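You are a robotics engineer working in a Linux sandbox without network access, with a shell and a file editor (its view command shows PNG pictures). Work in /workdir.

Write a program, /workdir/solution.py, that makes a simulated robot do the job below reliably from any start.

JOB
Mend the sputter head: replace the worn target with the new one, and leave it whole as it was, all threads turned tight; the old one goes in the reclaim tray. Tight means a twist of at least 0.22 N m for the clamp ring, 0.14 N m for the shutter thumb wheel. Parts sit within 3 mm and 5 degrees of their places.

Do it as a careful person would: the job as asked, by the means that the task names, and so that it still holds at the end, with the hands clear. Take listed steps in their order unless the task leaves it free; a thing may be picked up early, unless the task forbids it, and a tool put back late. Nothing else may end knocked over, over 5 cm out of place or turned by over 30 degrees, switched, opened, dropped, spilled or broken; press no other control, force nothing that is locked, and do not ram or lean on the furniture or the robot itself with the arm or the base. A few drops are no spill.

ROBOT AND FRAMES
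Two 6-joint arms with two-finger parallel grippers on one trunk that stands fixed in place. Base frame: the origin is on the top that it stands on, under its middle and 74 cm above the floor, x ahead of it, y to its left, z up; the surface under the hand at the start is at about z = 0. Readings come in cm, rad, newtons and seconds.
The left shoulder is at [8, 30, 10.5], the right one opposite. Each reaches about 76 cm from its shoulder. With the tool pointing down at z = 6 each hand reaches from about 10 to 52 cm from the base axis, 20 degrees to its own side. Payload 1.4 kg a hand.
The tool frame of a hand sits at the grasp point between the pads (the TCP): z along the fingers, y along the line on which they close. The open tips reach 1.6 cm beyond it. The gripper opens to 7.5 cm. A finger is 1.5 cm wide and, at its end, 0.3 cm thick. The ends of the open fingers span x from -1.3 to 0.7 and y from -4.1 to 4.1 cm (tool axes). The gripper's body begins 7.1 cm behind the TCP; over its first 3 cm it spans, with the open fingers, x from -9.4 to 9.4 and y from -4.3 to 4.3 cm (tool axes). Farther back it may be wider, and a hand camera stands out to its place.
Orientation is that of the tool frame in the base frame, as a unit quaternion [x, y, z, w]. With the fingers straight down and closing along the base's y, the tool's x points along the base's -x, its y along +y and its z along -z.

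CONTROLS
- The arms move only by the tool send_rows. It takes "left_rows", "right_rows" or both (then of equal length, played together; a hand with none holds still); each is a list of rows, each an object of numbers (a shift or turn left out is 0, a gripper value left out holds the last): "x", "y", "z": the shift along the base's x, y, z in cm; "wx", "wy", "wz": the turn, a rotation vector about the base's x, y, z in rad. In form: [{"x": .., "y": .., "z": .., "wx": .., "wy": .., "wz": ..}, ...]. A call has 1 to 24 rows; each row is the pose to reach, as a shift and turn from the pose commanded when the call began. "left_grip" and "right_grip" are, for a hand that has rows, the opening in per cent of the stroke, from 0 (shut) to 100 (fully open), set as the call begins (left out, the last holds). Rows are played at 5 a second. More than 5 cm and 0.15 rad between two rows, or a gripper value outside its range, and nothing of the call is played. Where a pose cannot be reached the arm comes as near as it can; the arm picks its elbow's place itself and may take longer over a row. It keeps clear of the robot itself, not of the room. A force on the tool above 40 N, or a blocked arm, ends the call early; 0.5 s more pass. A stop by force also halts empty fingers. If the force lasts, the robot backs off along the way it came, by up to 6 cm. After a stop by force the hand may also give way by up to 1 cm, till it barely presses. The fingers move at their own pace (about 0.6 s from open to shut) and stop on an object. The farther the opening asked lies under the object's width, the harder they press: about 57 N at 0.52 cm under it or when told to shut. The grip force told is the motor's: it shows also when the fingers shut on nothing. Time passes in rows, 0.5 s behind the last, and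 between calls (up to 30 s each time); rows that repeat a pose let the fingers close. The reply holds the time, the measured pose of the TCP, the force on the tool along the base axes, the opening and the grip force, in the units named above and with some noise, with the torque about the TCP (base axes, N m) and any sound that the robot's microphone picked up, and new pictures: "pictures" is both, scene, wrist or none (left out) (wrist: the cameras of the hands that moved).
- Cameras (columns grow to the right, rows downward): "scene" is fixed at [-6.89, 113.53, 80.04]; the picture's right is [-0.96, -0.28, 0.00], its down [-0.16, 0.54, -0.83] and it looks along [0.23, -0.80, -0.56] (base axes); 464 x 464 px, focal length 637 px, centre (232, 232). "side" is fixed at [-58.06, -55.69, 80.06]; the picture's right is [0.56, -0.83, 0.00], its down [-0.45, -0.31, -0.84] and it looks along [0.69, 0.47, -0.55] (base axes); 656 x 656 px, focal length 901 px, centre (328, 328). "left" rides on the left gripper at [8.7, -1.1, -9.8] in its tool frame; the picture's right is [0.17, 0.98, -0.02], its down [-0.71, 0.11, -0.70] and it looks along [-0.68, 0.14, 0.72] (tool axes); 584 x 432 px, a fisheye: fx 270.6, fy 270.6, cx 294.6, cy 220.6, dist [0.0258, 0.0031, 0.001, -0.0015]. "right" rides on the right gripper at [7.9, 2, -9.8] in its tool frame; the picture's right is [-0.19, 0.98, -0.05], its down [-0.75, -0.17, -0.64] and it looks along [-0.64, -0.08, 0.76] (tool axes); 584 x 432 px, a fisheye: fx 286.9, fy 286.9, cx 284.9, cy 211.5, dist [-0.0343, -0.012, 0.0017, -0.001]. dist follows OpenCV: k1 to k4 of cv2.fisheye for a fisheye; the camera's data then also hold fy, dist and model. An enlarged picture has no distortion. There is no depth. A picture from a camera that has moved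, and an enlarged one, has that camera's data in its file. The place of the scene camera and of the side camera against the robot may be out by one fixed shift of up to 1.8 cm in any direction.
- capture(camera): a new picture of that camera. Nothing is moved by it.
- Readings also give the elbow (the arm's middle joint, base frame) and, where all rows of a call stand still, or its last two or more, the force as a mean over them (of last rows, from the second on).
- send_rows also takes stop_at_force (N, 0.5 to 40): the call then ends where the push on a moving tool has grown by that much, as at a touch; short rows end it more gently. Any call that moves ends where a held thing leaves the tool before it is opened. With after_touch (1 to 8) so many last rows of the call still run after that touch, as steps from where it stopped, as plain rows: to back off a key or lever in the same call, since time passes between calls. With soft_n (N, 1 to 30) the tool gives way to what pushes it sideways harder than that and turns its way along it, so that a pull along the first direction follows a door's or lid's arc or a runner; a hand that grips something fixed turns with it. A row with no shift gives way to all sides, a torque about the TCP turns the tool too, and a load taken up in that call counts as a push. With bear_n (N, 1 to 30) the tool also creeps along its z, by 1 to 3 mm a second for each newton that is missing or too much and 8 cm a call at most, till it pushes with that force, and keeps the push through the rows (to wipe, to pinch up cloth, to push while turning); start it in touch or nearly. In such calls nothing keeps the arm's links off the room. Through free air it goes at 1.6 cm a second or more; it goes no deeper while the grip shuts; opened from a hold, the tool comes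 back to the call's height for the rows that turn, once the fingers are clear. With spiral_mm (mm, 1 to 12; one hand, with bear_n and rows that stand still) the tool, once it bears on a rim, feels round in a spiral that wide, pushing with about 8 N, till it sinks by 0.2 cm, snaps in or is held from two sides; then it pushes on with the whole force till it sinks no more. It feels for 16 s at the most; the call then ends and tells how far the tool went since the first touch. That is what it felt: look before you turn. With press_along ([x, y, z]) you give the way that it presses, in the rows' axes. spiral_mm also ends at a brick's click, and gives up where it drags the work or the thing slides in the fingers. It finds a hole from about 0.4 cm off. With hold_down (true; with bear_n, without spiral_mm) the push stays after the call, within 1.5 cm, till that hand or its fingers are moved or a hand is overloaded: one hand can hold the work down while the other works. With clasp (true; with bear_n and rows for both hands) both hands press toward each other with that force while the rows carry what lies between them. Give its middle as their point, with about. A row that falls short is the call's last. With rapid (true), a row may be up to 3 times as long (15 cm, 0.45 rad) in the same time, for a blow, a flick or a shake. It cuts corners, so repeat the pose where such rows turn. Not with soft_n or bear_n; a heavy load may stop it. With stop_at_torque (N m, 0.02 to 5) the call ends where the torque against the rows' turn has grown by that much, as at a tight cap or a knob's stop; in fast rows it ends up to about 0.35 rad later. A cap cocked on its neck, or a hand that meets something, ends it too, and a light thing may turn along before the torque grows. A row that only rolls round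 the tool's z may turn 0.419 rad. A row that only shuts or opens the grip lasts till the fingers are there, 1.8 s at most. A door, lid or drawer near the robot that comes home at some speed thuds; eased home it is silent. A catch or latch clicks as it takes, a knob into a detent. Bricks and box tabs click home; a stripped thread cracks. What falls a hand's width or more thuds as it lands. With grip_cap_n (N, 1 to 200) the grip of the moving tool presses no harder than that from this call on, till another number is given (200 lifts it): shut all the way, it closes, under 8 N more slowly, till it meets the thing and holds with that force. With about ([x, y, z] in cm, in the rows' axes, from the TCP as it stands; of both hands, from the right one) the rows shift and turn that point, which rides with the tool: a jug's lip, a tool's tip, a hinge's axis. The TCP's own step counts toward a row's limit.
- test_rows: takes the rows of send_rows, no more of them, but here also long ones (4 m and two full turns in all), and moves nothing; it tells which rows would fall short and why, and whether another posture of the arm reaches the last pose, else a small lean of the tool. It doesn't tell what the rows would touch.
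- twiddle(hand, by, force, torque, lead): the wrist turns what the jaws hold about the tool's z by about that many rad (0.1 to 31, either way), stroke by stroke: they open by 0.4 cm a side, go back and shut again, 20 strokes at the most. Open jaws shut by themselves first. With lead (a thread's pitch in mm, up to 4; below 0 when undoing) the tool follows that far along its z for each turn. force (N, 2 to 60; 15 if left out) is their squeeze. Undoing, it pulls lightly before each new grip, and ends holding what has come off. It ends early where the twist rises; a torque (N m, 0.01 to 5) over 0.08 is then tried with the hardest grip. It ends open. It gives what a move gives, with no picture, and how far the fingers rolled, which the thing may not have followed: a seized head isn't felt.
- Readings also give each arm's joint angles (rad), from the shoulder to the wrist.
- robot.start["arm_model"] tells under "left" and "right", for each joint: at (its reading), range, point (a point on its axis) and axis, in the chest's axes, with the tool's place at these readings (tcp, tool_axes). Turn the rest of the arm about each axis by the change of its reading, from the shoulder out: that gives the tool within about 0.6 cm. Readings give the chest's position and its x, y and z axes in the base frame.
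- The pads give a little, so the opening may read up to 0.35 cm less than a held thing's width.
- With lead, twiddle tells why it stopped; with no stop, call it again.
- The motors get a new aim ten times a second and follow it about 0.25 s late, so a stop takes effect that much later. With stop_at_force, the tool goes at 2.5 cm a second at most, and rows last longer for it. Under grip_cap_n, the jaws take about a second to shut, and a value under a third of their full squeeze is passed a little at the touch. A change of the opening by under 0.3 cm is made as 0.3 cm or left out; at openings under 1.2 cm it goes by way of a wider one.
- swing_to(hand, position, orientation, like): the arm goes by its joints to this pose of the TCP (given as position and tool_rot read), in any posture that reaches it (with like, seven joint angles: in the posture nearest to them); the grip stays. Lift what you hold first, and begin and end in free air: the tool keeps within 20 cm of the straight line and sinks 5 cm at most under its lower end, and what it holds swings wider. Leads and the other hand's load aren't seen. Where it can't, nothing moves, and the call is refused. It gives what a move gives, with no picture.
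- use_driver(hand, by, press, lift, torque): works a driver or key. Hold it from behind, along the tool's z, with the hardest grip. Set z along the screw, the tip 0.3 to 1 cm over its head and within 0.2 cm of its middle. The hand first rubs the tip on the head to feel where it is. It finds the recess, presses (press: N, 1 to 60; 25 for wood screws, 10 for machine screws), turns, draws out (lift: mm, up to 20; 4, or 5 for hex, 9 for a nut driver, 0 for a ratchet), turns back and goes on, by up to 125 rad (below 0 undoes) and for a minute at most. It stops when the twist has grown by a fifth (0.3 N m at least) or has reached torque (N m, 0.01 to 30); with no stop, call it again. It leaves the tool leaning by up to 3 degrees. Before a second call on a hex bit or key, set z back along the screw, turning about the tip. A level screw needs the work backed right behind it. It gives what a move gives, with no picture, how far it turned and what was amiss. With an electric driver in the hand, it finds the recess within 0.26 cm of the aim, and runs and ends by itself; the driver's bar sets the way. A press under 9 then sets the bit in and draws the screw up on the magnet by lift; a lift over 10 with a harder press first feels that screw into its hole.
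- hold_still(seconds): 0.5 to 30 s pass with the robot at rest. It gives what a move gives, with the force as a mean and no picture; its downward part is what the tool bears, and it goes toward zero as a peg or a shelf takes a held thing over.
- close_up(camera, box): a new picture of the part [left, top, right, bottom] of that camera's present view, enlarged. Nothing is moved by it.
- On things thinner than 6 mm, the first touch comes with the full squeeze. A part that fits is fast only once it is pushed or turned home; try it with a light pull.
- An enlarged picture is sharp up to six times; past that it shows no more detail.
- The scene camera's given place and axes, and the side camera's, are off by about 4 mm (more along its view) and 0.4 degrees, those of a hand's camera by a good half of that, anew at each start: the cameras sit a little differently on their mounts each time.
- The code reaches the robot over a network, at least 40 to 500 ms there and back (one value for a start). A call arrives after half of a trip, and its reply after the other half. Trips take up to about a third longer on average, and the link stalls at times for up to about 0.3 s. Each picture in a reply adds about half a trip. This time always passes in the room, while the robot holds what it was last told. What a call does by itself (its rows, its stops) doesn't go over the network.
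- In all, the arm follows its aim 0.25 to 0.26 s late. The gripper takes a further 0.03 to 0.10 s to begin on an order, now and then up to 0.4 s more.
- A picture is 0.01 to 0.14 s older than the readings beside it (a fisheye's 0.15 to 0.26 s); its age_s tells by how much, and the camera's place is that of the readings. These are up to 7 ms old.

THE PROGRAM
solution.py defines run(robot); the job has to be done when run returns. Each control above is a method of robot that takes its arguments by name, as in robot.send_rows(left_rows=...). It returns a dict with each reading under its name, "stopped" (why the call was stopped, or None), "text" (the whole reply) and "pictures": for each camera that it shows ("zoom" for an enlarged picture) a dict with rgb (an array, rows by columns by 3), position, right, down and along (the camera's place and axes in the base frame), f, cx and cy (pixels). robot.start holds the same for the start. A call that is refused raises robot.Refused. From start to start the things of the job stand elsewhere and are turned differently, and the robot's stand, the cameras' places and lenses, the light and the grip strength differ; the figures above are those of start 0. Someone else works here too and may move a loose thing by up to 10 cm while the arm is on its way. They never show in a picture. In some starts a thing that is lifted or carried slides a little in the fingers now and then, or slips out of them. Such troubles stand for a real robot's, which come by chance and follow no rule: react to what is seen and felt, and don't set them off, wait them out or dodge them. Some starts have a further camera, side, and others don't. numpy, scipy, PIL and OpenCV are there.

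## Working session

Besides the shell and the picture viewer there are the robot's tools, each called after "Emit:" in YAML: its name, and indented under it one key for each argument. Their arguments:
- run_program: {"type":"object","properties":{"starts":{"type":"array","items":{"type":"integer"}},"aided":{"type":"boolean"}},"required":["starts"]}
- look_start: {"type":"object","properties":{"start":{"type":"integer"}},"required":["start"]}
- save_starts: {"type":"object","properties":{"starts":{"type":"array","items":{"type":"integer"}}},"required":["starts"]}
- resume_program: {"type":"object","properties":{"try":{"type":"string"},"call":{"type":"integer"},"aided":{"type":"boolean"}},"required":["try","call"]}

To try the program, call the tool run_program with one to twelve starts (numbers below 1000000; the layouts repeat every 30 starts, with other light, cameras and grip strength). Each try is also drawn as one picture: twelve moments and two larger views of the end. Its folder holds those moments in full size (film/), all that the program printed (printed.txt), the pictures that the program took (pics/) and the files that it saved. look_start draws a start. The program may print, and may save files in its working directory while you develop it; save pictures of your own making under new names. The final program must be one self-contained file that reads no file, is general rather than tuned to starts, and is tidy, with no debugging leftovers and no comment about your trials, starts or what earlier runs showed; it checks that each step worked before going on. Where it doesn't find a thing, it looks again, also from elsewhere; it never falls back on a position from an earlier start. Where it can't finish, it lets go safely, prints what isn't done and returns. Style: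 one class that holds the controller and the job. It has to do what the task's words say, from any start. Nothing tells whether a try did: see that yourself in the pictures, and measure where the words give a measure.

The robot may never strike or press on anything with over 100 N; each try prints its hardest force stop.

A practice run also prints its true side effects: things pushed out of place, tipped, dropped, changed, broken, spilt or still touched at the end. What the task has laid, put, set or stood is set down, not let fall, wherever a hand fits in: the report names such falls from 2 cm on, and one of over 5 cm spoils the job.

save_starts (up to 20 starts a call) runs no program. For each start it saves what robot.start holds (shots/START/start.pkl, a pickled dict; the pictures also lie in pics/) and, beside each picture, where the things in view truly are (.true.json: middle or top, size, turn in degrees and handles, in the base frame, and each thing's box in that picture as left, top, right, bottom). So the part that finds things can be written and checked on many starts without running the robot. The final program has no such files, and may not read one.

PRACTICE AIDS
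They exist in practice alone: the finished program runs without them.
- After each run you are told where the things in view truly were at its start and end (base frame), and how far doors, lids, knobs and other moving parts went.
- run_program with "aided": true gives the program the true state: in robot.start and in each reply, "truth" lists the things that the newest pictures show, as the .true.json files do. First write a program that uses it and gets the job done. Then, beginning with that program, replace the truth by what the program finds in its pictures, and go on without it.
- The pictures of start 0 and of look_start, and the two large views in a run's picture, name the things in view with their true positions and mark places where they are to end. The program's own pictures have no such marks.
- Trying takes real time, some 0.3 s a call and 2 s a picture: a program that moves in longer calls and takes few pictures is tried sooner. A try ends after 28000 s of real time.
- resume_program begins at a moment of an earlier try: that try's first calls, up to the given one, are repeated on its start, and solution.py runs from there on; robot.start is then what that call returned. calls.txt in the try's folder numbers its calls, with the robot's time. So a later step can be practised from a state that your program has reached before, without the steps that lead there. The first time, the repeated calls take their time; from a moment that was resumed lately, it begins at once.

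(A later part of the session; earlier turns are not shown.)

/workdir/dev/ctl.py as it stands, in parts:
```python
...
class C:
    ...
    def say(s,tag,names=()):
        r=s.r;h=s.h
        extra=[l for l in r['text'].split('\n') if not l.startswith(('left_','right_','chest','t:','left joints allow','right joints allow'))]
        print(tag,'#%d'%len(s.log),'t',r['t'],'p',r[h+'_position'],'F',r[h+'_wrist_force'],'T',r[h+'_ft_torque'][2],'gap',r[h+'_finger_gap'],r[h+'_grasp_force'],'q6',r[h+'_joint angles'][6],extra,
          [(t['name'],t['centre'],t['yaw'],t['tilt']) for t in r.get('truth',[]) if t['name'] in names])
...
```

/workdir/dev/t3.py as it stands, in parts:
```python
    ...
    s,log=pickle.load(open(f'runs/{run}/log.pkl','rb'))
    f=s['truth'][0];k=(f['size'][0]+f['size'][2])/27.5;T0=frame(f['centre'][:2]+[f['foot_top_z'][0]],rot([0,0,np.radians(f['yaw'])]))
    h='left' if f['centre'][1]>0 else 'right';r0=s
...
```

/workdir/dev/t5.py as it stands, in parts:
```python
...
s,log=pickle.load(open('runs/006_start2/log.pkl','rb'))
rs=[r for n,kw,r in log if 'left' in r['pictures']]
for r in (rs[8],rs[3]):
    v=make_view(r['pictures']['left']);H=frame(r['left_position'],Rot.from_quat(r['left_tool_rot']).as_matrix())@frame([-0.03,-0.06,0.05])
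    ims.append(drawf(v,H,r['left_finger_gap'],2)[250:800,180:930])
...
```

View /workdir/v/a.jpg

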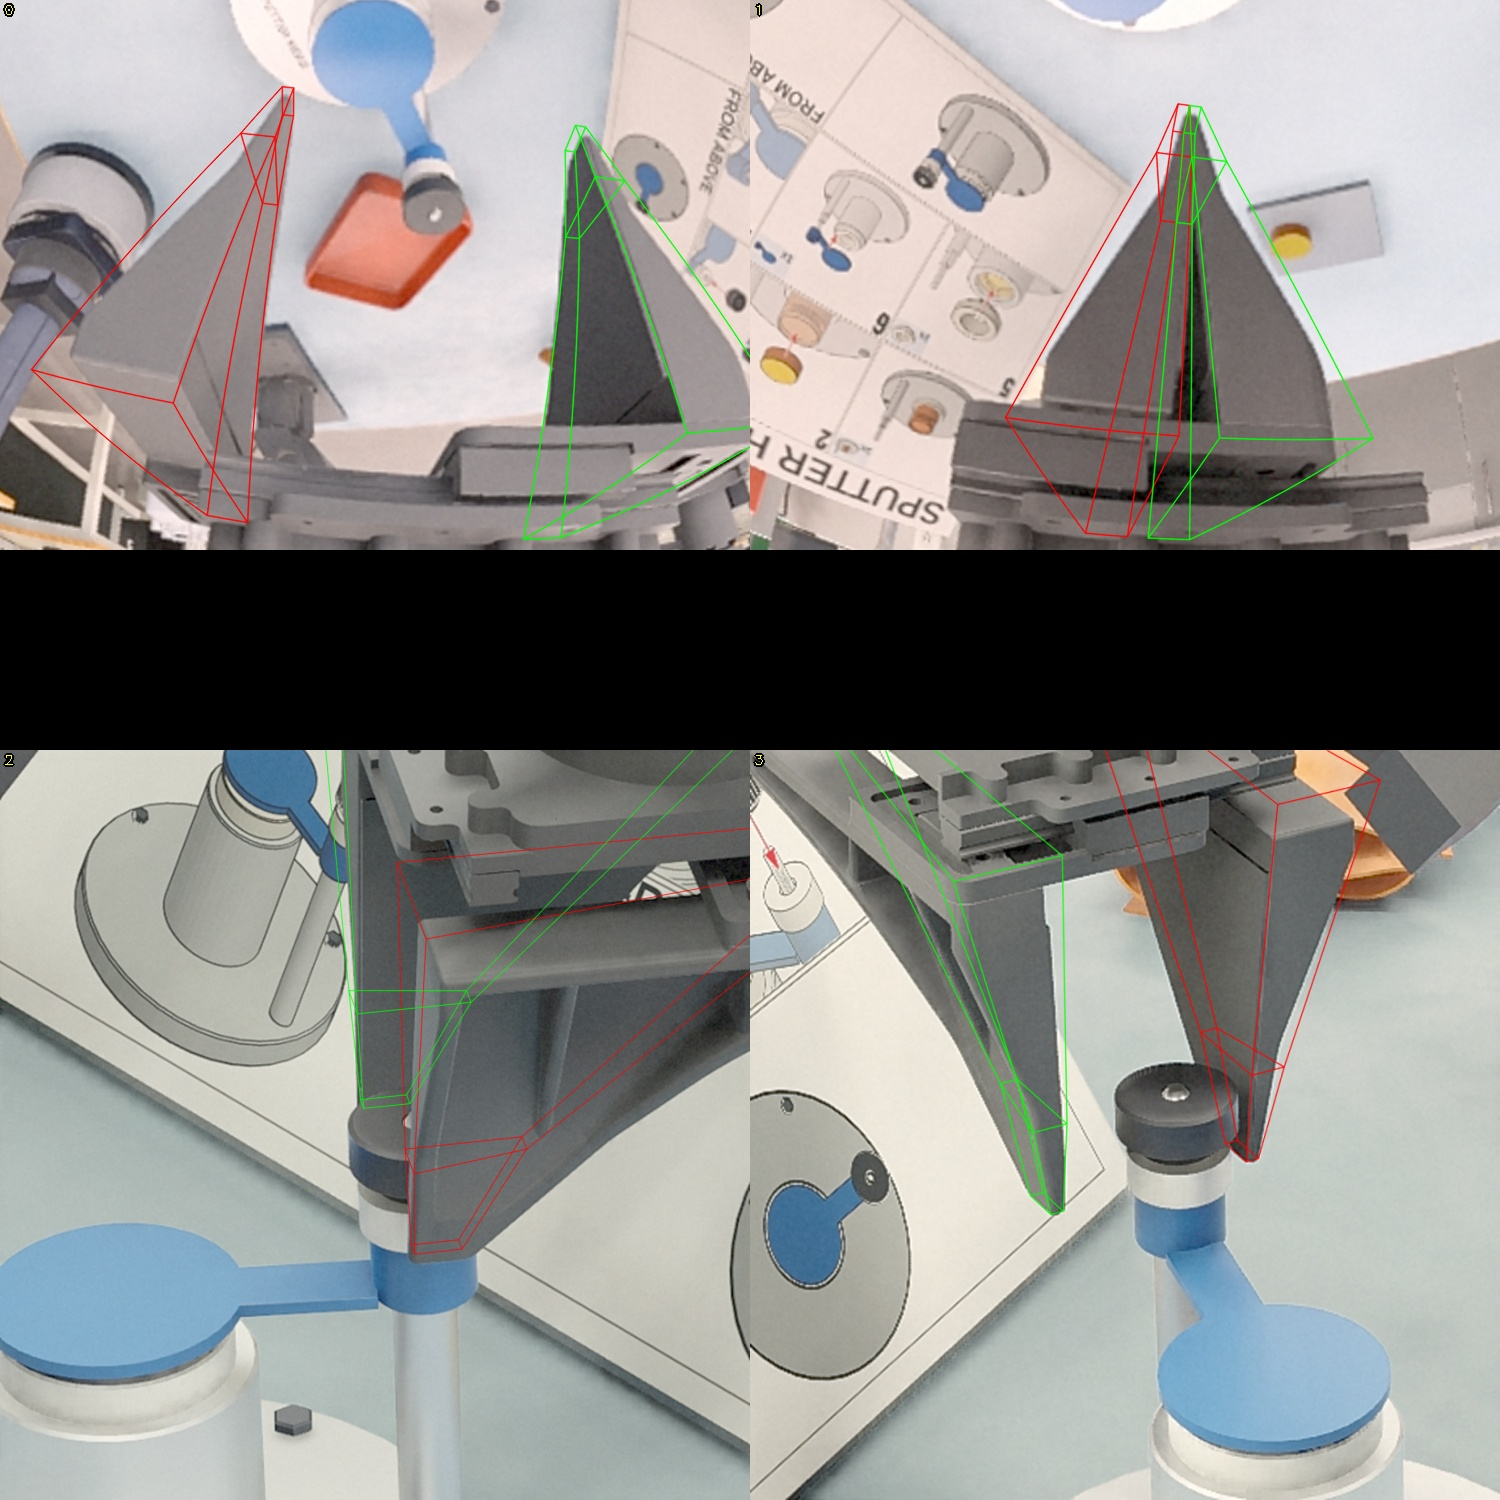

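```bash
mkdir -p /workdir/src && cd /workdir/src && cat > 00_head.py <<'E'
"""Replace the worn target of the sputter head and build the head up again.

Lengths are in cm and poses are 4 x 4 matrices in the base frame. The arms' readings are
some degrees off, so the hand cameras keep measuring the head's outline and a Kalman filter
learns the joints' offsets, the cameras' mounts and the head's place and size from that.
"""
from types import SimpleNamespace as Record

import cv2
import numpy as np
from scipy.spatial import ConvexHull
from scipy.spatial.transform import Rotation


def rot(vector):
    return Rotation.from_rotvec(vector).as_matrix()


def frame(place=(0, 0, 0), turn=(0, 0, 0)):
    """A pose from a place and a rotation vector or matrix."""
    pose = np.eye(4)
    pose[:3, :3] = turn if np.ndim(turn) == 2 else rot(turn)
    pose[:3, 3] = place
    return pose


def apply(pose, points):
    return np.asarray(points, float) @ pose[:3, :3].T + pose[:3, 3]


def nudged(pose, step):
    """The pose shifted by step[:3] and turned about its own origin by step[3:]."""
    return frame(pose[:3, 3] + step[:3], rot(step[3:]) @ pose[:3, :3])


def between(start, end):
    """The step that nudges start to end."""
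    turn = Rotation.from_matrix(end[:3, :3] @ start[:3, :3].T).as_rotvec()
    return np.r_[end[:3, 3] - start[:3, 3], turn]


def raised(pose, height):
    return frame((0, 0, height)) @ pose


def swung(pose, point, turn):
    """The pose turned about a point by a rotation vector."""
    return frame(point, turn) @ frame(-np.asarray(point, float)) @ pose


def heading(pose):
    return np.arctan2(pose[1, 0], pose[0, 0])


def tilt(pose):
    return np.arccos(np.clip(pose[2, 2], -1, 1))


def wrapped(angle):
    return (angle + np.pi) % (2 * np.pi) - np.pi


def tube(radius, low, high, edges="", bore=0.0, x=0.0, y=0.0):
    """An upright ring. Edges that show: t top, b bottom, s sides, i the bore's top."""
    return Record(kind="tube", x=x, y=y, radius=radius, bore=bore, low=low, high=high, edges=edges)


def block(length, width, low, high, edges="", x=0.0):
    """A box along x. Edges that show: t and b lengthwise, e across the top, s upright."""
    return Record(kind="block", x=x, y=0.0, length=length, width=width, low=low, high=high,
                  edges=edges)


inv = np.linalg.inv
norm = np.linalg.norm

E
cat > 10_model.py <<'E'
# The head and its parts, for a flange 15 cm across. The post stands on the head's x axis.
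POST_X = 6.125
POST_TOP = 12.49
BODY = [
    tube(7.476, 0, 1.135, "ts"), tube(7.33, 1.135, 1.25),
    *[tube(0.42, 1.25, 1.52, "tb", x=6.74 * np.cos(a), y=6.74 * np.sin(a))
      for a in np.radians([60, 120, 180])],
    tube(0.642, 1.25, 8.52, "ts", x=POST_X),
    block(0.9, 0.9, 8.52, 9.95, "", x=POST_X),
    tube(0.32, 9.95, 12.3, "s", x=POST_X), tube(0.197, 12.3, POST_TOP, "t", x=POST_X),
    tube(2.3, 1.25, 2.0), tube(1.85, 2.0, 5.0),
]
# Each part: its solids from its own foot up, the (x, z) of that foot on the head, the width
# that the fingers meet and the height at which their tips end.
PARTS = {
    "thumb wheel": Record(
        shape=[tube(0.9, 0, 0.46), tube(1.383, 0.46, 1.32, "tbs", 0.34)],
        seat=(POST_X, 10.99), width=2.76, tips=0.15),
    "friction collar": Record(
        shape=[tube(1.185, 0, 0.9, "tbs", 0.4)],
        seat=(POST_X, 10.07), width=2.3, tips=0.12),
    "shutter": Record(
        shape=[tube(1.033, 0, 1.54, "tbs", 0.5), block(2.7, 1.375, 0, 0.26, "tb", x=-2.38),
               tube(2.565, 0, 0.265, "tb", x=-POST_X)],
        seat=(POST_X, 8.525), width=2.05, tips=0.4),
    "shield": Record(
        shape=[tube(2.813, 0, 5.65, "tbs", 1.9), tube(2.37, 5.725, 6.56, "ts", 1.4)],
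        seat=(0, 1.39), width=5.6, tips=3.6),
    "clamp ring": Record(
        shape=[tube(2.25, 0, 2.4, "ts", 1.3)],
        seat=(0, 3.9), width=4.5, tips=0.9),
    "worn target": Record(
        shape=[tube(1.628, 0, 1.277, "tbs")],
        seat=(0, 4.6), width=3.25, tips=0.55),
}
PARTS["new target"] = PARTS["worn target"]
SHUTTER_DROOP = 0.0275

# The arms: sizes of the links and the joints' ranges, counted from the square posture.
HANDS = ("left", "right")
SHOULDER = {"left": np.array([6.0, 30.0, 10.5]), "right": np.array([6.0, -30.0, 10.5])}
SHOULDER_OUT, UPPER_ARM, FOREARM, WRIST_DROP = 2.0, 26.4, (24.5, 6.0), 7.4
WRIST_IN_TOOL = np.array([-4.4, 0.0, -16.63])
JOINT_LOW = np.array([-2.5, -1.5, -1.15, -3.0, -1.4, -2.02])
JOINT_HIGH = np.array([2.5, 2.0, 1.4, -0.05, 1.4, 2.02])
DOWN = np.diag([-1.0, 1.0, -1.0])
OPEN = 7.5
TIP = 1.6
# Cuts through a finger: tool z, rear and front x, inner and outer face from the pad.
FINGER = [(TIP, -0.6, 0.45, 0.0, 0.25), (-1.2, -2.9, 0.65, 0.05, 0.65), (-6.3, -8.5, 1.0, 0.3, 2.5)]


E
cat > 20_class.py <<'E'
class SputterHeadJob:
    """Controls both arms and does the repair. A step that can't be done raises RuntimeError."""

    def __init__(self, robot):
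        self.robot = robot
        self.reply = robot.start
        self.arms = {}
        for index, hand in enumerate(HANDS):
            read = self.read_pose(hand)
            camera = self.view_of(robot.start["pictures"][hand]).pose
            self.arms[hand] = Record(
                read=read, aim=read, mount=inv(read) @ camera, slack=0.0, held=None, hold=None,
                gap=robot.start[hand + "_finger_gap"], first=5 + 18 * index, looks=0)
        # Head (x, y, z, yaw, size), then for each arm: joint offsets, camera mount, local drift.
        self.drift = np.array([0.06] * 3 + [0.0025] * 3)
        arm = np.r_[0.04, 0.012, 0.012, 0.02, 0.06, 0.05, [0.25] * 3, [0.003] * 3, self.drift]
        self.state = np.r_[0, 0, 0, 0, 1.0, np.zeros(36)]
        self.doubt = np.diag(np.r_[1.5, 1.5, 0.7, 0.1, 0.04, arm, arm] ** 2)
        self.mounted = ["worn target", "clamp ring", "shield", "shutter", "friction collar",
                        "thumb wheel"]
        self.lying = {}

    # ---------------------------------------------------------------- kinematics

    @staticmethod
    def forward(hand, joints):
        pose = frame(SHOULDER[hand], (0, 0, joints[0]))
        pose = pose @ frame((SHOULDER_OUT, 0, 0), (0, joints[1], 0))
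        pose = pose @ frame((0, 0, UPPER_ARM), (0, joints[2], 0))
        pose = pose @ frame((FOREARM[0], 0, FOREARM[1]), (0, joints[3], 0))
        pose = pose @ frame((0, 0, -WRIST_DROP), (joints[4], 0, 0))
        return pose @ frame(turn=rot((0, 0, joints[5])) @ DOWN) @ frame(-WRIST_IN_TOOL)

    @staticmethod
    def inverse(hand, pose):
        wrist = apply(pose, WRIST_IN_TOOL) - SHOULDER[hand]
        base = np.arctan2(wrist[1], wrist[0])
        hand_turn = Rotation.from_matrix(rot((0, 0, -base)) @ pose[:3, :3] @ DOWN)
        pitch, side, roll = hand_turn.as_euler("YXZ")
        out = norm(wrist[:2]) + WRIST_DROP * np.sin(pitch) - SHOULDER_OUT
        up = wrist[2] + WRIST_DROP * np.cos(pitch)
        fore = norm(FOREARM)
        cosine = (out ** 2 + up ** 2 - UPPER_ARM ** 2 - fore ** 2) / (2 * UPPER_ARM * fore)
        bend = np.arccos(np.clip(cosine, -1, 1))
        shoulder = np.arctan2(out, up) - np.arctan2(fore * np.sin(bend),
                                                    UPPER_ARM + fore * np.cos(bend))
        elbow = bend - np.arctan2(*FOREARM)
        return np.array([base, shoulder, elbow, pitch - shoulder - elbow, side, roll])

    def offsets(self, hand, state=None):
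        """What the joints truly stand at beyond their readings."""
        arm = self.arms[hand]
        state = self.state if state is None else state
        return state[arm.first:arm.first + 6] + [arm.slack, 0, 0, 0, 0, 0]

    def tool(self, hand, state=None):
        """Where the tool truly is."""
        arm = self.arms[hand]
        state = self.state if state is None else state
        pose = self.forward(hand, self.inverse(hand, arm.read) + self.offsets(hand, state))
        return nudged(pose, state[arm.first + 12:arm.first + 18])

    def camera(self, hand, state=None):
        """Where the hand's camera truly is."""
        arm = self.arms[hand]
        state = self.state if state is None else state
        return self.tool(hand, state) @ nudged(arm.mount, state[arm.first + 6:arm.first + 12])

    def joints_for(self, hand, pose):
        """The joint readings at which the tool truly has this pose."""
        first = self.arms[hand].first
        drift = self.state[first + 12:first + 18]
        return self.inverse(hand, nudged(pose, -drift)) - self.offsets(hand)

    def reserve(self, hand, pose):
        """How far the joint nearest to its end is from it; below zero the pose is out of reach."""
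        joints = self.joints_for(hand, pose)
        return min((joints - JOINT_LOW).min(), (JOINT_HIGH - joints).min())

    def eased(self, hand, pose):
        """The pose, leaning outward as much as the wrist needs to get there."""
        out = pose[:2, 3] - SHOULDER[hand][:2]
        axis = np.array([out[1], -out[0], 0]) / norm(out)
        for _ in range(60):
            joints = self.joints_for(hand, pose)
            excess = max(joints[3] - JOINT_HIGH[3], JOINT_LOW[2] - joints[2])
            if excess <= 0:
                break
            pose = swung(pose, pose[:3, 3], axis * np.clip(0.6 * excess, 0.002, 0.03))
        return pose

    @staticmethod
    def hand_pose(tips, yaw, lean):
        """The tool pose with the fingertips at tips and the camera on the side of yaw."""
        turn = rot((0, 0, yaw + np.pi)) @ rot((0, -lean, 0)) @ DOWN
        return frame(tips, turn) @ frame((0, 0, -TIP))

    # ---------------------------------------------------------------- the head

    def head(self, state=None):
        state = self.state if state is None else state
        return frame(state[:3], (0, 0, state[3]))

    @property
    def size(self):
        return self.state[4]

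    def seat(self, name):
        """The pose of a part in its place on the head."""
        x, z = PARTS[name].seat
        return self.head() @ frame((x * self.size, 0, z * self.size))

    def head_shape(self):
        """The solids of the head with the parts that are on it now."""
        shape = list(BODY)
        for name in self.mounted:
            x, z = PARTS[name].seat
            for solid in PARTS[name].shape:
                lift = z + (SHUTTER_DROOP * solid.x if name == "shutter" else 0)
                shape.append(Record(**{**vars(solid), "x": solid.x + x, "low": solid.low + lift,
                                       "high": solid.high + lift}))
        return shape

    @staticmethod
    def finger_shape(gap):
        shape = []
        for side in (-1, 1):
            cuts = [[(x, side * (gap / 2 + face), z) for x in (rear, front) for face in faces]
                    for z, rear, front, *faces in FINGER]
            shape += [Record(kind="hull", planes=ConvexHull(low + high).equations)
                      for low, high in zip(cuts, cuts[1:])]
        return shape

E
cat > 30_vision.py <<'E'
    # ---------------------------------------------------------------- pictures

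    @staticmethod
    def view_of(picture):
        axes = np.array([picture["right"], picture["down"], picture["along"]], float).T
        return Record(
            pose=frame(picture["position"], Rotation.from_matrix(axes).as_matrix()),
            f=picture["f"], centre=np.array([picture["cx"], picture["cy"]]) - 0.5,
            dist=picture.get("dist") if picture.get("model") == "fisheye" else None,
            image=cv2.GaussianBlur(np.asarray(picture["rgb"], np.float32), (0, 0), 0.7),
            covers=[], fields={})

    @staticmethod
    def bent(view, angle):
        """The fisheye's stretch at this angle from its axis."""
        return np.polyval(np.r_[view.dist[::-1], 1], np.minimum(angle ** 2, 2.5))

    def project(self, view, points):
        local = (np.asarray(points, float) - view.pose[:3, 3]) @ view.pose[:3, :3]
        if view.dist is None:
            return view.centre + view.f * local[..., :2] / np.maximum(local[..., 2:], 1e-3)
        off = norm(local[..., :2], axis=-1, keepdims=True) + 1e-9
        angle = np.arctan2(off, local[..., 2:])
        return view.centre + view.f * local[..., :2] / off * angle * self.bent(view, angle)

    def on_level(self, view, pixels, height):
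        """Where the rays through these pixels meet a level plane."""
        flat = (np.asarray(pixels, float) - view.centre) / view.f
        off = norm(flat, axis=-1, keepdims=True) + 1e-9
        angle = np.arctan(off)
        if view.dist is not None:
            for _ in range(8):
                angle = off / self.bent(view, angle)
        rays = np.concatenate([flat / off * np.sin(angle), np.cos(angle)], -1) @ view.pose[:3, :3].T
        eye = view.pose[:3, 3]
        return eye + rays * (height - eye[2]) / np.minimum(rays[..., 2:], -1e-3)

    @staticmethod
    def inside(view, pixels, margin=3):
        rows, columns = view.image.shape[:2]
        return ((pixels > margin) & (pixels < np.array([columns, rows]) - 1 - margin)).all(-1)

    @staticmethod
    def sample(image, pixels):
        grid = np.asarray(pixels, np.float32).reshape(-1, pixels.shape[-2], 2)
        values = cv2.remap(image, grid, None, cv2.INTER_LINEAR, borderMode=cv2.BORDER_REPLICATE)
        return values.reshape(pixels.shape[:-1] + image.shape[2:])

    def lens(self, camera):
        """The camera's plain view as it stands now, without a new picture."""
        view = self.view_of(self.robot.start["pictures"][camera])
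        if camera in HANDS:
            view.pose = self.camera(camera)
        return view

    def picture(self, camera, points=None):
        """A new picture, enlarged to these points if there are any in view."""
        box = None if points is None else self.box_round(self.lens(camera), points)
        if box is None:
            view = self.view_of(self.robot.capture(camera=camera)["pictures"][camera])
        else:
            view = self.view_of(self.robot.close_up(camera=camera, box=box)["pictures"]["zoom"])
        if camera in HANDS:
            self.take_reading(camera, view.pose @ inv(self.arms[camera].mount))
            self.settle_view(camera, view)
        return view

    def box_round(self, view, points):
        """The smallest box whose straightened enlargement still shows the points."""
        rows, columns = view.image.shape[:2]
        pixels = self.project(view, points)
        if not self.inside(view, pixels).any():
            return None
        pixels = np.clip(pixels, 0, [columns - 1, rows - 1])
        low, high = pixels.min(0), pixels.max(0)
        if view.dist is not None:
            inset = (high - low) * min(0.07, 0.06 * (max(high - low) / view.f) ** 2)
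            low, high = low + inset, high - inset
        return None if min(high - low) < 12 else [int(round(v)) for v in np.r_[low, high]]

    def settle_view(self, hand, view):
        view.pose = self.camera(hand)
        view.covers = [(self.finger_shape(self.arms[hand].gap), self.tool(hand), 1.0)]

    # ---------------------------------------------------------------- fitting outlines

    @staticmethod
    def outline(shape, eye):
        """Points on a shape's edges as seen from eye, and the edges' directions there."""
        points, ways = [], []

        def ring(solid, radius, z):
            angles = np.linspace(0, 2 * np.pi, int(44 * np.sqrt(radius)), endpoint=False)
            cos, sin = np.cos(angles), np.sin(angles)
            points.append(np.c_[solid.x + radius * cos, solid.y + radius * sin, z + 0 * cos])
            ways.append(np.c_[-sin, cos, 0 * cos])

        def line(start, end):
            way = np.subtract(end, start)
            count = max(2, int(norm(way) / 0.2))
            points.append(start + np.outer((np.arange(count) + 0.5) / count, way))
            ways.append(np.tile(way / norm(way), (count, 1)))

        for solid in shape:
            levels = [z for z, mark in ((solid.high, "t"), (solid.low, "b")) if mark in solid.edges]
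            corners = []
            if solid.kind == "tube":
                for z in levels:
                    ring(solid, solid.radius, z)
                if "i" in solid.edges:
                    ring(solid, solid.bore, solid.high)
                dx, dy = eye[0] - solid.x, eye[1] - solid.y
                if np.hypot(dx, dy) > 1.05 * solid.radius:
                    half = np.arccos(solid.radius / np.hypot(dx, dy))
                    corners = [(solid.x + solid.radius * np.cos(a), solid.y + solid.radius * np.sin(a))
                               for a in np.arctan2(dy, dx) + np.array([-half, half])]
            else:
                xs = (solid.x - solid.length / 2, solid.x + solid.length / 2)
                ys = (-solid.width / 2, solid.width / 2)
                corners = [(x, y) for x in xs for y in ys]
                for y, z in [(y, z) for y in ys for z in levels]:
                    line((xs[0], y, z), (xs[1], y, z))
                for x in xs if "e" in solid.edges else ():
                    line((x, ys[0], solid.high), (x, ys[1], solid.high))
            for x, y in corners if "s" in solid.edges else ():
                line((x, y, solid.low), (x, y, solid.high))
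        return np.concatenate(points), np.concatenate(ways)

    @staticmethod
    def hidden(shape, points, eye, grow):
        """Which points lie behind the shape, grown by so much, as seen from eye."""
        ray = eye - points
        ray = np.where(np.abs(ray) < 1e-9, 1e-9, ray)
        behind = np.zeros(len(points), bool)
        for solid in shape:
            if solid.kind == "hull":
                slope = ray @ solid.planes[:, :3].T + 1e-12
                cut = (grow - points @ solid.planes[:, :3].T - solid.planes[:, 3]) / slope
                behind |= np.where(slope < 0, cut, 0).max(1) < np.where(slope > 0, cut, 1).min(1)
                continue
            half = (solid.length / 2, solid.width / 2) if solid.kind == "block" else (1e3, 1e3)
            low = np.array([solid.x - half[0], -half[1], solid.low]) - grow
            high = np.array([solid.x + half[0], half[1], solid.high]) + grow
            cuts = np.array([low - points, high - points]) / ray
            enter, leave = np.maximum(cuts.min(0).max(1), 0), np.minimum(cuts.max(0).min(1), 1)
            crossing = enter < leave
            if solid.kind == "tube":
                off, run = points[:, :2] - (solid.x, solid.y), ray[:, :2]
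                nearest = np.clip(-(off * run).sum(1) / (run * run).sum(1), enter, leave)
                near, first, last = [norm(off + run * t[:, None], axis=1)
                                     for t in (nearest, enter, leave)]
                crossing &= (near < solid.radius + grow) & (np.maximum(first, last) > solid.bore - grow)
            behind |= crossing
        return behind

    def in_sight(self, view, shape, pose, size, points):
        """Which of these points of a shape the view shows."""
        eye = view.pose[:3, 3]
        seen = ~self.hidden(shape, points, apply(inv(pose), eye) / size, -0.012)
        world = apply(pose, points * size)
        for cover, place, scale in view.covers:
            back = inv(place)
            seen &= ~self.hidden(cover, apply(back, world) / scale, apply(back, eye) / scale, 0.06)
        return seen & self.inside(view, self.project(view, world))

    def edges(self, view, shape, pose, size):
        points, ways = self.outline(shape, apply(inv(pose), view.pose[:3, 3]) / size)
        seen = self.in_sight(view, shape, pose, size, points)
        return points[seen] * size, ways[seen]

    def across(self, view, pose, points, ways):
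        """Edge points in the picture, the edges' normals, and how a nudge moves them along those."""
        world = apply(pose, points)
        pixels = self.project(view, world)
        along = self.project(view, apply(pose, points + 0.01 * ways)) - pixels
        normals = along[:, ::-1] * (1, -1) / (norm(along, axis=1, keepdims=True) + 1e-12)
        slope = np.stack([((self.project(view, world + 1e-3 * axis) - pixels) * normals).sum(1)
                          for axis in np.eye(3)], 1) * 1e3
        return pixels, normals, np.c_[slope, np.cross(world - pose[:3, 3], slope)]

    def nearest_edges(self, view, pixels, normals, reach):
        """How far along each normal the picture has an edge, and how much it counts (0 to 1)."""
        steps = np.arange(-int(2 * reach) - 2, int(2 * reach) + 3.0)
        lines = pixels[:, None] + normals[:, None] * steps[:, None]
        along = normals[:, None, ::-1] * (1, -1)
        profile = sum(self.sample(view.image, lines + along * off) for off in (-1.5, 0, 1.5)) / 3
        change = norm(np.diff(profile, axis=1), axis=2)
        before, here, after = change[:, :-2], change[:, 1:-1], change[:, 2:]
        peak = 0.5 * (after - before) / np.maximum(2 * here - before - after, 1e-6)
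        where = steps[1:-2] + 0.5 + np.clip(peak, -0.5, 0.5)
        strength = here ** 2 / (here ** 2 + 25) * (here / (here + 15) + 0.5) / 1.5
        weight = (here >= before) * (here > after) * strength * np.exp(-0.5 * (where / reach) ** 2)
        best = np.arange(len(pixels)), weight.argmax(1)
        return where[best], weight[best]

    def refine(self, view, shape, size, pose, guess, trust):
        """Draw a shape onto the edges near it. Gives its pose, score and certainty."""
        for turn, reach in enumerate((4, 3, 2, 1.5, 1.2, 1.2, 1.2)):
            if turn % 3 == 0:
                points, ways = self.edges(view, shape, pose, size)
            if len(points) < 12:
                return Record(pose=pose, score=0.0, certainty=np.zeros((6, 6)))
            pixels, normals, slope = self.across(view, pose, points, ways)
            off, weight = self.nearest_edges(view, pixels, normals, reach)
            step, pull = np.zeros(6), trust @ between(pose, guess)
            for _ in range(3):
                share = weight / (1 + ((off - slope @ step) / (0.6 * reach)) ** 2) / reach ** 2
                certainty = slope.T @ (slope * share[:, None])
                step = np.linalg.solve(certainty + trust, slope.T @ (share * off) + pull)
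            pose = nudged(pose, step)
        return Record(pose=pose, score=weight.mean(), certainty=certainty)

    @staticmethod
    def edge_field(view, blur):
        """The picture's edge directions as doubled angles, smeared over so many pixels."""
        if blur not in view.fields:
            image = cv2.GaussianBlur(view.image, (0, 0), 0.8)
            dx, dy = cv2.Sobel(image, -1, 1, 0) / 8, cv2.Sobel(image, -1, 0, 1) / 8
            field = np.dstack([(dx * dx - dy * dy).sum(2), 2 * (dx * dy).sum(2)])
            field /= (dx * dx + dy * dy).sum(2, keepdims=True) + 30
            view.fields[blur] = cv2.GaussianBlur(field, (0, 0), blur)
        return view.fields[blur]

    def fit(self, view, shape, guess, doubt, size=None):
        """Find a shape near a guess; doubt is the covariance of the nudge, or its six spreads."""
        size = size or self.size
        doubt = np.diag(np.square(doubt)) if np.ndim(doubt) == 1 else doubt
        trust, root = inv(doubt), np.linalg.cholesky(doubt)
        chance = np.random.default_rng(0)
        points, ways = self.edges(view, shape, guess, size)
        if len(points) < 12:
            return Record(pose=guess, score=0.0, certainty=np.zeros((6, 6)))
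        some = chance.permutation(len(points))[:160]
        _, normals, slope = self.across(view, guess, points[some], ways[some])
        metric = root.T @ slope.T @ slope @ root / len(some)
        wanted = np.c_[normals[:, 0] ** 2 - normals[:, 1] ** 2, 2 * normals.prod(1)]
        spokes = points[some] @ guess[:3, :3].T

        def best_of(tries, blur, count):
            steps = tries @ root.T
            world = spokes @ rot(steps[:, 3:]).transpose(0, 2, 1) + guess[:3, 3] + steps[:, None, :3]
            found = self.sample(self.edge_field(view, blur), self.project(view, world))
            merit = (found * wanted).sum(2).mean(1) * np.exp(-0.01 * (tries ** 2).sum(1))
            kept = []
            while len(kept) < count and merit.max() > -np.inf:
                kept.append(tries[merit.argmax()])
                apart = tries - kept[-1]
                merit[((apart @ metric) * apart).sum(1) < (1.5 * blur) ** 2] = -np.inf
            return np.array(kept)

        tries = np.r_[np.zeros((1, 6)), 1.2 * chance.normal(size=(1500, 6))]
        for blur in (16, 8, 4, 2):
            if blur == 2 or np.sqrt(np.trace(metric)) > 2 * blur:
                seeds = best_of(tries, blur, 20)
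                scatter = np.linalg.cholesky(inv(4 * metric / blur ** 2 + 3 * np.eye(6)))
                young = np.repeat(seeds, 40, 0)
                tries = np.r_[seeds, young + chance.normal(size=young.shape) @ scatter.T]
        fits = [self.refine(view, shape, size, nudged(guess, root @ seed), guess, trust)
                for seed in np.r_[np.zeros((1, 6)), best_of(tries, 2, 6)]]
        steps = [between(guess, fit.pose) for fit in fits]
        merits = [fit.score * np.exp(-0.005 * step @ trust @ step) for fit, step in zip(fits, steps)]
        return fits[int(np.argmax(merits))]

E
cat > 40_measure.py <<'E'
    # ---------------------------------------------------------------- measuring

    def hull_points(self, shape, pose, margin):
        """Points round a shape, to frame it in a picture."""
        angles = np.linspace(0, 2 * np.pi, 16, endpoint=False)
        rings = [np.c_[solid.x + (solid.radius + margin) * np.cos(angles),
                       solid.y + (solid.radius + margin) * np.sin(angles), z + 0 * angles]
                 for solid in shape if solid.kind == "tube" for z in (solid.low, solid.high)]
        return apply(pose, np.concatenate(rings) * self.size)

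    def slopes(self, hand, misfit, state):
        """A misfit at this state, and how it changes with the head's and this arm's unknowns."""
        value = misfit(state)
        slope = np.zeros((len(value), len(state)))
        first = self.arms[hand].first
        for index in [*range(5), *range(first, first + 18)]:
            slope[:, index] = (misfit(state + 1e-5 * np.eye(len(state))[index]) - value) / 1e-5
        return value, slope

    def learn(self, hand, misfit, noise):
        """The filter's update: move the unknowns so that the misfit goes toward zero."""
        state = self.state
        for _ in range(3):
            value, slope = self.slopes(hand, misfit, state)
            gain = self.doubt @ slope.T @ inv(slope @ self.doubt @ slope.T + noise)
            state = self.state - gain @ (value + slope @ (self.state - state))
        keep = np.eye(len(state)) - gain @ slope
        self.state, self.doubt = state, keep @ self.doubt @ keep.T + gain @ noise @ gain.T

    def look_at_head(self, hand):
        """Measure the hand against the head. Gives the view, with found telling how it went."""
        arm, shape = self.arms[hand], self.head_shape()
        points = self.hull_points(BODY, self.head(), 0.6 if arm.looks else 3.5)
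        if arm.held:
            points = np.r_[points, self.hull_points(PARTS[arm.held].shape, self.load(hand), 0.3)]
        view = self.picture(hand, points)
        if arm.held:
            view.covers.append((PARTS[arm.held].shape, self.load(hand), self.size))
        seen, eye, size = self.head(), view.pose, self.size

        def misfit(state):
            relative = inv(self.camera(hand, state)) @ self.head(state)
            relative[:3, 3] *= size / state[4]
            return between(seen, eye @ relative)

        slope = self.slopes(hand, misfit, self.state)[1]
        least = np.diag(np.square([0.15] * 3 + [0.012] * 3))
        fit = self.fit(view, shape, seen, slope @ self.doubt @ slope.T + least)
        view.found = fit.score > 0.36
        if view.found:
            seen = fit.pose
            floor = np.diag(np.square([0.01, 0.01, 0.02, 0.001, 0.001, 0.001]))
            self.learn(hand, misfit, 2 * inv(fit.certainty + 0.01 * np.eye(6)) + floor)
            arm.looks += 1
        self.settle_view(hand, view)
        return view

    def load(self, hand):
        """The pose of the part in the hand."""
        return self.tool(hand) @ self.arms[hand].hold

    def look_at_load(self, hand):
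        """Measure how the part sits in the fingers. Tells whether it was made out."""
        arm = self.arms[hand]
        shape = PARTS[arm.held].shape
        view = self.picture(hand, self.hull_points(shape, self.load(hand), 1.0))
        axes = np.kron(np.eye(2), self.tool(hand)[:3, :3])
        doubt = axes @ np.diag(np.square([0.25, 0.08, 0.25, 0.02, 0.08, 0.05])) @ axes.T
        fit = self.fit(view, shape, self.load(hand), doubt)
        if fit.score > 0.3:
            arm.hold = inv(self.tool(hand)) @ fit.pose
        return fit.score > 0.3

E
cat > 50_motion.py <<'E'
    # ---------------------------------------------------------------- moving

    def read_pose(self, hand):
        turn = Rotation.from_quat(self.reply[hand + "_tool_rot"]).as_matrix()
        return frame(self.reply[hand + "_position"], turn)

    def take_reading(self, hand, read):
        """Follow a new reading: the base joint's slack trails it, and the local drift fades."""
        arm = self.arms[hand]
        change = self.inverse(hand, read) - self.inverse(hand, arm.read)
        arm.read = read
        arm.slack = np.clip(arm.slack - change[0], -0.0022, 0.0022)
        kept = np.exp(-0.02 - np.sqrt(norm(change)))
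        drift = np.arange(arm.first + 12, arm.first + 18)
        self.state[drift] *= kept
        self.doubt[drift] *= kept
        self.doubt[:, drift] *= kept
        self.doubt[drift, drift] += (1 - kept ** 2) * self.drift ** 2

    def play(self, hand, poses, gap=None, **options):
        """Lead the tool through these true poses, a row each. Tells whether all were played."""
        arm = self.arms[hand]
        aims = [arm.aim if pose is None else self.forward(hand, self.joints_for(hand, pose))
                for pose in poses]
        if gap is not None:
            options[hand + "_grip"] = float(np.clip(100 * gap / OPEN, 0, 100))
        while aims:
            steps = [between(arm.aim, aim) for aim in aims[:24]]
            count = next((i for i, step in enumerate(steps) if norm(step[3:]) > 2.9), len(steps))
            options[hand + "_rows"] = [dict(zip(("x", "y", "z", "wx", "wy", "wz"), map(float, step)))
                                       for step in steps[:count]]
            self.reply = self.robot.send_rows(**options)
            self.take_reading(hand, self.read_pose(hand))
            arm.gap = self.reply[hand + "_finger_gap"]
            if self.reply["stopped"]:
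                arm.aim = arm.read
                return False
            arm.aim, aims = aims[count - 1], aims[count:]
        return True

    def aimed(self, hand):
        """The true pose that the hand was last sent to."""
        arm = self.arms[hand]
        pose = self.forward(hand, self.inverse(hand, arm.aim) + self.offsets(hand))
        return nudged(pose, self.state[arm.first + 12:arm.first + 18])

    @staticmethod
    def line(start, end, pace):
        step = between(start, end)
        count = int(max(1, np.ceil(norm(step[:3]) / pace), np.ceil(norm(step[3:]) / 0.1)))
        return [nudged(start, step * (i + 1) / count) for i in range(count)]

    def move(self, hand, pose, pace=1.0, **options):
        """Go straight to a pose, at pace cm a row."""
        way = self.line(self.aimed(hand), self.eased(hand, pose), pace)
        return self.play(hand, [self.eased(hand, step) for step in way], **options)

    def set_fingers(self, hand, gap, force=200):
        """Open the fingers to gap, or shut them (gap 0) with this force, and wait for them."""
        self.play(hand, [None] * (6 if gap == 0 else 3), gap, grip_cap_n=force)

E
cat > /workdir/dev/build.sh <<'E'
#!/bin/bash
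cd /workdir && cat src/[0-9]*.py > dev/job.py
E
chmod +x /workdir/dev/build.sh; /workdir/dev/build.sh
cat > /workdir/dev/wrap.py <<'E'
"""Development wrapper: logging, overlays, checkpoints."""
import sys,pickle,os,time,traceback
import numpy as np,cv2
from job import *
np.set_printoptions(precision=2,suppress=True,linewidth=220)
def overlay(j,view,shape,pose,size,z=1):
    im=cv2.resize(np.clip(view.image[...,::-1],0,255).astype(np.uint8),None,fx=z,fy=z,interpolation=cv2.INTER_CUBIC)
    P,D=j.edges(view,shape,pose,size)
    if len(P):
        uv,n,_=j.across(view,pose,P,D);d,w=j.nearest_edges(view,uv,n,1.2)
        for p,a in zip(uv,w): cv2.circle(im,tuple(np.round(((p+0.5)*z-0.5)*16).astype(int)),14,(0,255,0) if a>0.3 else (0,0,255),-1,cv2.LINE_AA,4)
    return im
class Proxy:
    def __init__(s,robot): s.r=robot;s.start=robot.start;s.Refused=robot.Refused;s.n=0;s.truth={};s.t=0;s.f=open('calls.log','w');s.take(robot.start)
    def take(s,r):
        s.now={t['name']:t for t in r.get('truth',[])};s.truth.update(s.now)
    def __getattr__(s,name):
        def f(**kw):
            r=getattr(s.r,name)(**kw);s.n+=1;s.take(r);s.t=r.get('t',s.t)
            h=next((h for h in HANDS if h+'_rows' in kw),None)
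            o={k:(len(v) if k.endswith('rows') else (round(v,2) if isinstance(v,float) else v)) for k,v in kw.items()}
            line=f"#{s.n} t={s.t} {name} {o}"
            if h:
                extra=[l for l in r['text'].split('\n') if not l.startswith(('left_','right_','chest','t:','left joints allow','right joints allow'))]
                line+=f" p={r[h+'_position']} F={r[h+'_wrist_force']} T={r[h+'_ft_torque']} gap={r[h+'_finger_gap']}/{r[h+'_grasp_force']} q6={r[h+'_joint angles'][6]} {extra or ''}"
            s.f.write(line+'\n');s.f.flush()
            return r
        return f
class Dev(SputterHeadJob):
    def __init__(s,robot,resume=None):
        p=Proxy(robot)
        if resume:
            d=pickle.load(open('/workdir/runs/'+resume,'rb'));p.start=d.pop('_start');p.n=d.pop('_n');s.__dict__.update(d);s.robot=p
        else: super().__init__(p)
        os.makedirs('fits',exist_ok=True)
    def log(s,*a):
        a=[round(float(x),3) if isinstance(x,(float,np.floating)) else x for x in a]
        with open('log.txt','a') as f: print(f'#{s.robot.n} t={s.robot.t}',*a,file=f)
    def checkpoint(s,tag=''):
        d={k:v for k,v in s.__dict__.items() if k!='robot'};d['_start']=s.robot.start;d['_n']=s.robot.n
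        pickle.dump(d,open(f'ck{s.robot.n}.pkl','wb'));s.log('CHECKPOINT',tag)
    def fit(s,view,shape,guess,doubt,size=None):
        f=super().fit(view,shape,guess,doubt,size);size=size or s.size
        name=next((n for n,p in PARTS.items() if p.shape is shape),'head' if len(shape)>6 else 'other').split()[-1]
        d=between(guess,f.pose);s.log('  fit',name,f.score,'d',d[:3],np.degrees(d[3:]).round(1))
        base=f'fits/{s.robot.n:04d}_{name}'
        if os.path.exists(base+'.jpg'):
            if f.score<s.best_score: return f
        s.best_score=f.score
        cv2.imwrite(base+'.jpg',overlay(s,view,shape,f.pose,size))
        v={**vars(view),'fields':{},'image':cv2.imencode('.jpg',np.clip(view.image[...,::-1]+.5,0,255).astype(np.uint8),[1,97,cv2.IMWRITE_JPEG_SAMPLING_FACTOR,cv2.IMWRITE_JPEG_SAMPLING_FACTOR_444])[1]}
        pickle.dump(dict(view=v,name=name,mounted=list(s.mounted),guess=guess,doubt=doubt,size=size,pose=f.pose,score=f.score,truth=s.robot.now,head=s.head(),tools={h:s.tool(h) for h in HANDS},gaps={h:s.arms[h].gap for h in HANDS}),open(base+'.pkl','wb'))
        return f
    def true(s,key):
        t=next((t for n,t in s.robot.now.items() if key in n),None)
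        return t and (t['centre'],t.get('yaw'),t.get('tilt'),t.get('foot_top_z'))
    def cheat(s):
        f=s.robot.truth['head flange'];s.state[:5]=f['centre'][:2]+[f['foot_top_z'][0],np.radians(f['yaw']),(f['size'][0]+f['size'][2])/27.5]
def load_fit(path):
    d=pickle.load(open(path,'rb'));v=Record(**d['view']);v.image=cv2.imdecode(v.image,1)[...,::-1].astype(np.float32).copy();d['view']=v;return Record(**d)
E
cat > /workdir/solution.py <<'E'
import sys; sys.path.insert(0,'/workdir/dev')
from wrap import *
def run(robot):
    j=Dev(robot);j.cheat();h='left';arm=j.arms[h];L=0.12
    j.move(h,raised(j.aimed(h),4)@frame((4,0,0)),2)
    def post(z): return j.seat('thumb wheel')[:3,3]+[0,0,z]
    y0=np.arctan2(*(SHOULDER[h]-post(0))[1::-1])
    for dy,z,c in ((0,4,1),(1.3,4,1),(-1.3,3,0),(-1.3,2,1)):
        p=post(z)
        if not c: p[:2]=j.state[:2]
        j.move(h,j.hand_pose(p,y0+dy,L),2,gap=4.0); j.look_at_head(h)
        j.log('state',j.state[:5],np.degrees(j.state[5:11]),j.state[11:14])
    j.mounted.remove('thumb wheel')
    j.move(h,j.hand_pose(post(0.15),y0-1.3,L),0.5); j.look_at_head(h)
    j.move(h,j.hand_pose(post(0.15),y0-1.3,L),0.5)
    j.checkpoint()
    for i in range(6):
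        j.set_fingers(h,0,25)
        S=j.aimed(h);j.log('grip',arm.gap,between(S,j.tool(h))[:3],j.true('wheel'))
        for a in ([0.03,0.06,0.09,0.12,0.2,0.4,1.3,2.6] if i==0 else [1.3,2.6]):
            a0=wrapped(heading(j.aimed(h))-heading(S));n=int(np.ceil((a-a0)/0.13))
            j.play(h,[swung(S,post(0),(0,0,x)) for x in np.linspace(a0,a,n+1)[1:]])
            j.log(' turn',a,between(j.aimed(h),j.tool(h))*[1,1,1,57,57,57],j.reply['left_ft_torque'][2],j.reply['left_wrist_force'],j.true('wheel'))
        E=j.aimed(h);j.move(h,raised(E,0.6),0.3);d=between(E,j.tool(h))
        j.log(' pull',d[:3],j.reply['left_wrist_force'],j.true('wheel'))
        j.picture(h,j.hull_points(PARTS['thumb wheel'].shape,j.seat('thumb wheel'),1.5))
        j.checkpoint()
        j.move(h,E,0.3)
        j.set_fingers(h,4.0)
        j.move(h,j.hand_pose(post(0.2+0.05*i),y0-1.3,L))
    print(open('log.txt').read())
E
```

```text
(no output)
```

Emit:
run_program:
  starts: [0]
  aided: true

```text
start 0: the program ran to its end; ended at 133 s after 73 calls; force stops 0; side effects: the hand isn't clear of spu base; picture: runs/007_start0/film.png
truly, at the start (base frame, cm): head flange middle [26.0, 16.2, 6.0], turned -52.0 degrees; new target middle [27.0, 47.1, 1.4], turned -43.0 degrees; aperture ring middle [26.0, 16.2, 7.0], turned -52.0 degrees; shutter middle [27.4, 14.5, 8.8], turned -52.0 degrees; friction collar middle [29.6, 11.7, 10.1], turned -52.0 degrees; cathode shield middle [26.0, 16.2, 4.1], turned -52.0 degrees; shutter thumb wheel middle [29.6, 11.6, 11.2], turned -52.0 degrees; spu scrap top [21.7, -12.3, 0.4], turned -79.0 degrees; orange duster middle [36.6, -24.6, 2.1], its own corners [[35.8, -22.5, 0.1], [34.6, -33.4, 0.3], [32.1, -17.9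, 1.1], [40.2, -14.6, 0.1]], 18% lying open; leaflet middle [49.2, 16.6, 13.1], turned -103.0 degrees; spares board middle [31.5, 46.9, 0.4], turned -105.0 degrees; reclaim tray middle [21.7, -12.3, 1.2], turned -79.0 degrees; jar lid middle [68.4, -8.4, 8.0], turned 54.0 degrees; sample jar middle [68.4, -8.4, 4.2], turned 54.0 degrees; code reader book-in key middle [79.2, 13.8, 2.9], slid to -0.0 (shut 0.0, open 0.3)
truly, at the end (base frame, cm): head flange middle [26.0, 16.2, 6.0], turned -52.0 degrees; new target middle [27.0, 47.1, 1.4], turned -43.0 degrees; aperture ring middle [26.0, 16.2, 7.0], turned -52.0 degrees; shutter middle [27.4, 14.5, 8.8], turned -52.0 degrees; friction collar middle [29.7, 11.7, 10.1], turned -49.0 degrees; cathode shield middle [26.0, 16.2, 4.1], turned -52.0 degrees; shutter thumb wheel middle [29.6, 11.6, 11.4], turned 108.0 degrees; spu scrap top [21.7, -12.3, 0.4], turned -79.0 degrees; orange duster middle [36.6, -24.6, 2.1], its own corners [[35.8, -22.5, 0.1], [34.6, -33.4, 0.3], [32.1, -17.9, 1.1], [40.2, -14.6, 0.1]], 18% lying open; leaflet middle [49.2, 16.6, 13.1], turned -103.0 degrees; reclaim tray middle [21.7, -12.3, 1.2], turned -79.0 degrees; jar lid middle [68.4, -8.4, 8.0], turned 54.0 degrees; sample jar middle [68.4, -8.4, 4.2], turned 54.0 degrees; spares board middle [31.5, 46.9, 0.4], turned -105.0 degrees
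truly, parts that move: code reader book-in key slides from 0 (shut) to 3 (open) mm: -0 at the start, -0 to -0 on the way, -0 at the end
7, 0.4, 1.8] ([29.6, 11.6, 11.2], 82.0, 0, [10.6, 11.9])
#23 t=33.1  pull [0.12 0.2  0.09] [-0.3, 0.3, -1.7] ([29.6, 11.6, 11.2], 82.0, 0, [10.6, 11.9])
#24 t=33.1 CHECKPOINT 
#29 t=44.8 grip 2.52 [-0.    0.   -0.12] ([29.6, 11.6, 11.2], 82.0, 0, [10.6, 11.9])
#30 t=47.3  turn 1.3 [ 0.08  0.08 -0.1   0.21 -0.09 -0.76] -0.06 [1.0, 0.5, 0.0] ([29.6, 11.6, 11.2], 156.0, 0, [10.6, 11.9])
#31 t=50.1  turn 2.6 [ 0.03  0.09 -0.1   0.32  0.26 -0.68] -0.05 [-0.2, 0.1, 1.4] ([29.6, 11.6, 11.3], -129.0, 0, [10.6, 11.9])
#32 t=51.1  pull [-0.    0.13 -0.07] [-1.3, 0.3, -1.4] ([29.6, 11.6, 11.3], -129.0, 0, [10.6, 11.9])
#33 t=51.1 CHECKPOINT 
#38 t=62.9 grip 2.52 [ 0.01  0.15 -0.15] ([29.6, 11.6, 11.3], -129.0, 0, [10.6, 11.9])
#39 t=65.5  turn 1.3 [-0.09  0.16 -0.12  0.26  0.14 -0.34] -0.04 [-4.6, 3.7, 0.2] ([29.6, 11.6, 11.3], -55.0, 0, [10.6, 11.9])
#40 t=68.3  turn 2.6 [-0.11 -0.02 -0.1   0.03  0.39 -0.56] -0.08 [-0.7, 0.3, -0.2] ([29.6, 11.6, 11.3], 20.0, 0, [10.6, 12.0])
#41 t=69.2  pull [-0.15  0.03 -0.09] [-3.6, -0.2, -2.3] ([29.6, 11.6, 11.3], 20.0, 0, [10.6, 12.0])
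#42 t=69.2 CHECKPOINT 
#47 t=81.1 grip 2.52 [-0.    0.08 -0.01] ([29.6, 11.6, 11.3], 21.0, 0, [10.6, 12.0])
#48 t=83.7  turn 1.3 [ 0.02  0.14 -0.03  0.34 -0.38 -0.41] -0.09 [0.6, 0.2, 1.2] ([29.6, 11.6, 11.3], 95.0, 0, [10.7, 12.0])
#49 t=86.5  turn 2.6 [-0.04  0.04  0.03  0.14  0.06 -0.43] -0.06 [5.0, -4.0, 2.4] ([29.6, 11.6, 11.3], 169.0, 0, [10.7, 12.0])
#50 t=87.5  pull [-0.08  0.07  0.03] [-2.3, 0.0, -5.8] ([29.6, 11.6, 11.3], 169.0, 0, [10.7, 12.0])
#51 t=87.5 CHECKPOINT 
#56 t=99.3 grip 2.52 [-0.03  0.04 -0.06] ([29.6, 11.6, 11.3], 169.0, 0, [10.7, 12.0])
#57 t=101.9  turn 1.3 [ 0.04  0.15 -0.04  0.31 -0.12 -0.48] -0.08 [-4.2, 2.2, -0.6] ([29.6, 11.6, 11.4], -117.0, 0, [10.7, 12.0])
#58 t=104.7  turn 2.6 [ 0.02  0.07 -0.02  0.33  0.27 -0.73] -0.05 [4.9, -3.0, 2.1] ([29.6, 11.6, 11.4], -42.0, 0, [10.7, 12.0])
#59 t=105.7  pull [-0.03  0.07 -0.01] [-1.5, 0.8, -2.5] ([29.6, 11.6, 11.4], -42.0, 0, [10.7, 12.0])
#60 t=105.7 CHECKPOINT 
#65 t=117.5 grip 2.52 [ 0.03  0.14 -0.1 ] ([29.6, 11.6, 11.4], -41.0, 0, [10.7, 12.0])
#66 t=120.1  turn 1.3 [-0.13  0.03 -0.07  0.52  0.16 -0.55] -0.12 [4.2, -1.5, 2.4] ([29.6, 11.6, 11.4], 33.0, 0, [10.7, 12.1])
#67 t=122.8  turn 2.6 [-0.06  0.03 -0.04  0.35  0.51 -0.6 ] -0.06 [4.9, -4.5, 2.4] ([29.6, 11.6, 11.4], 108.0, 0, [10.8, 12.1])
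#68 t=123.8  pull [-0.12  0.03 -0.05] [-3.6, 2.5, -4.0] ([29.6, 11.6, 11.4], 108.0, 0, [10.8, 12.1])
#69 t=123.8 CHECKPOINT
```

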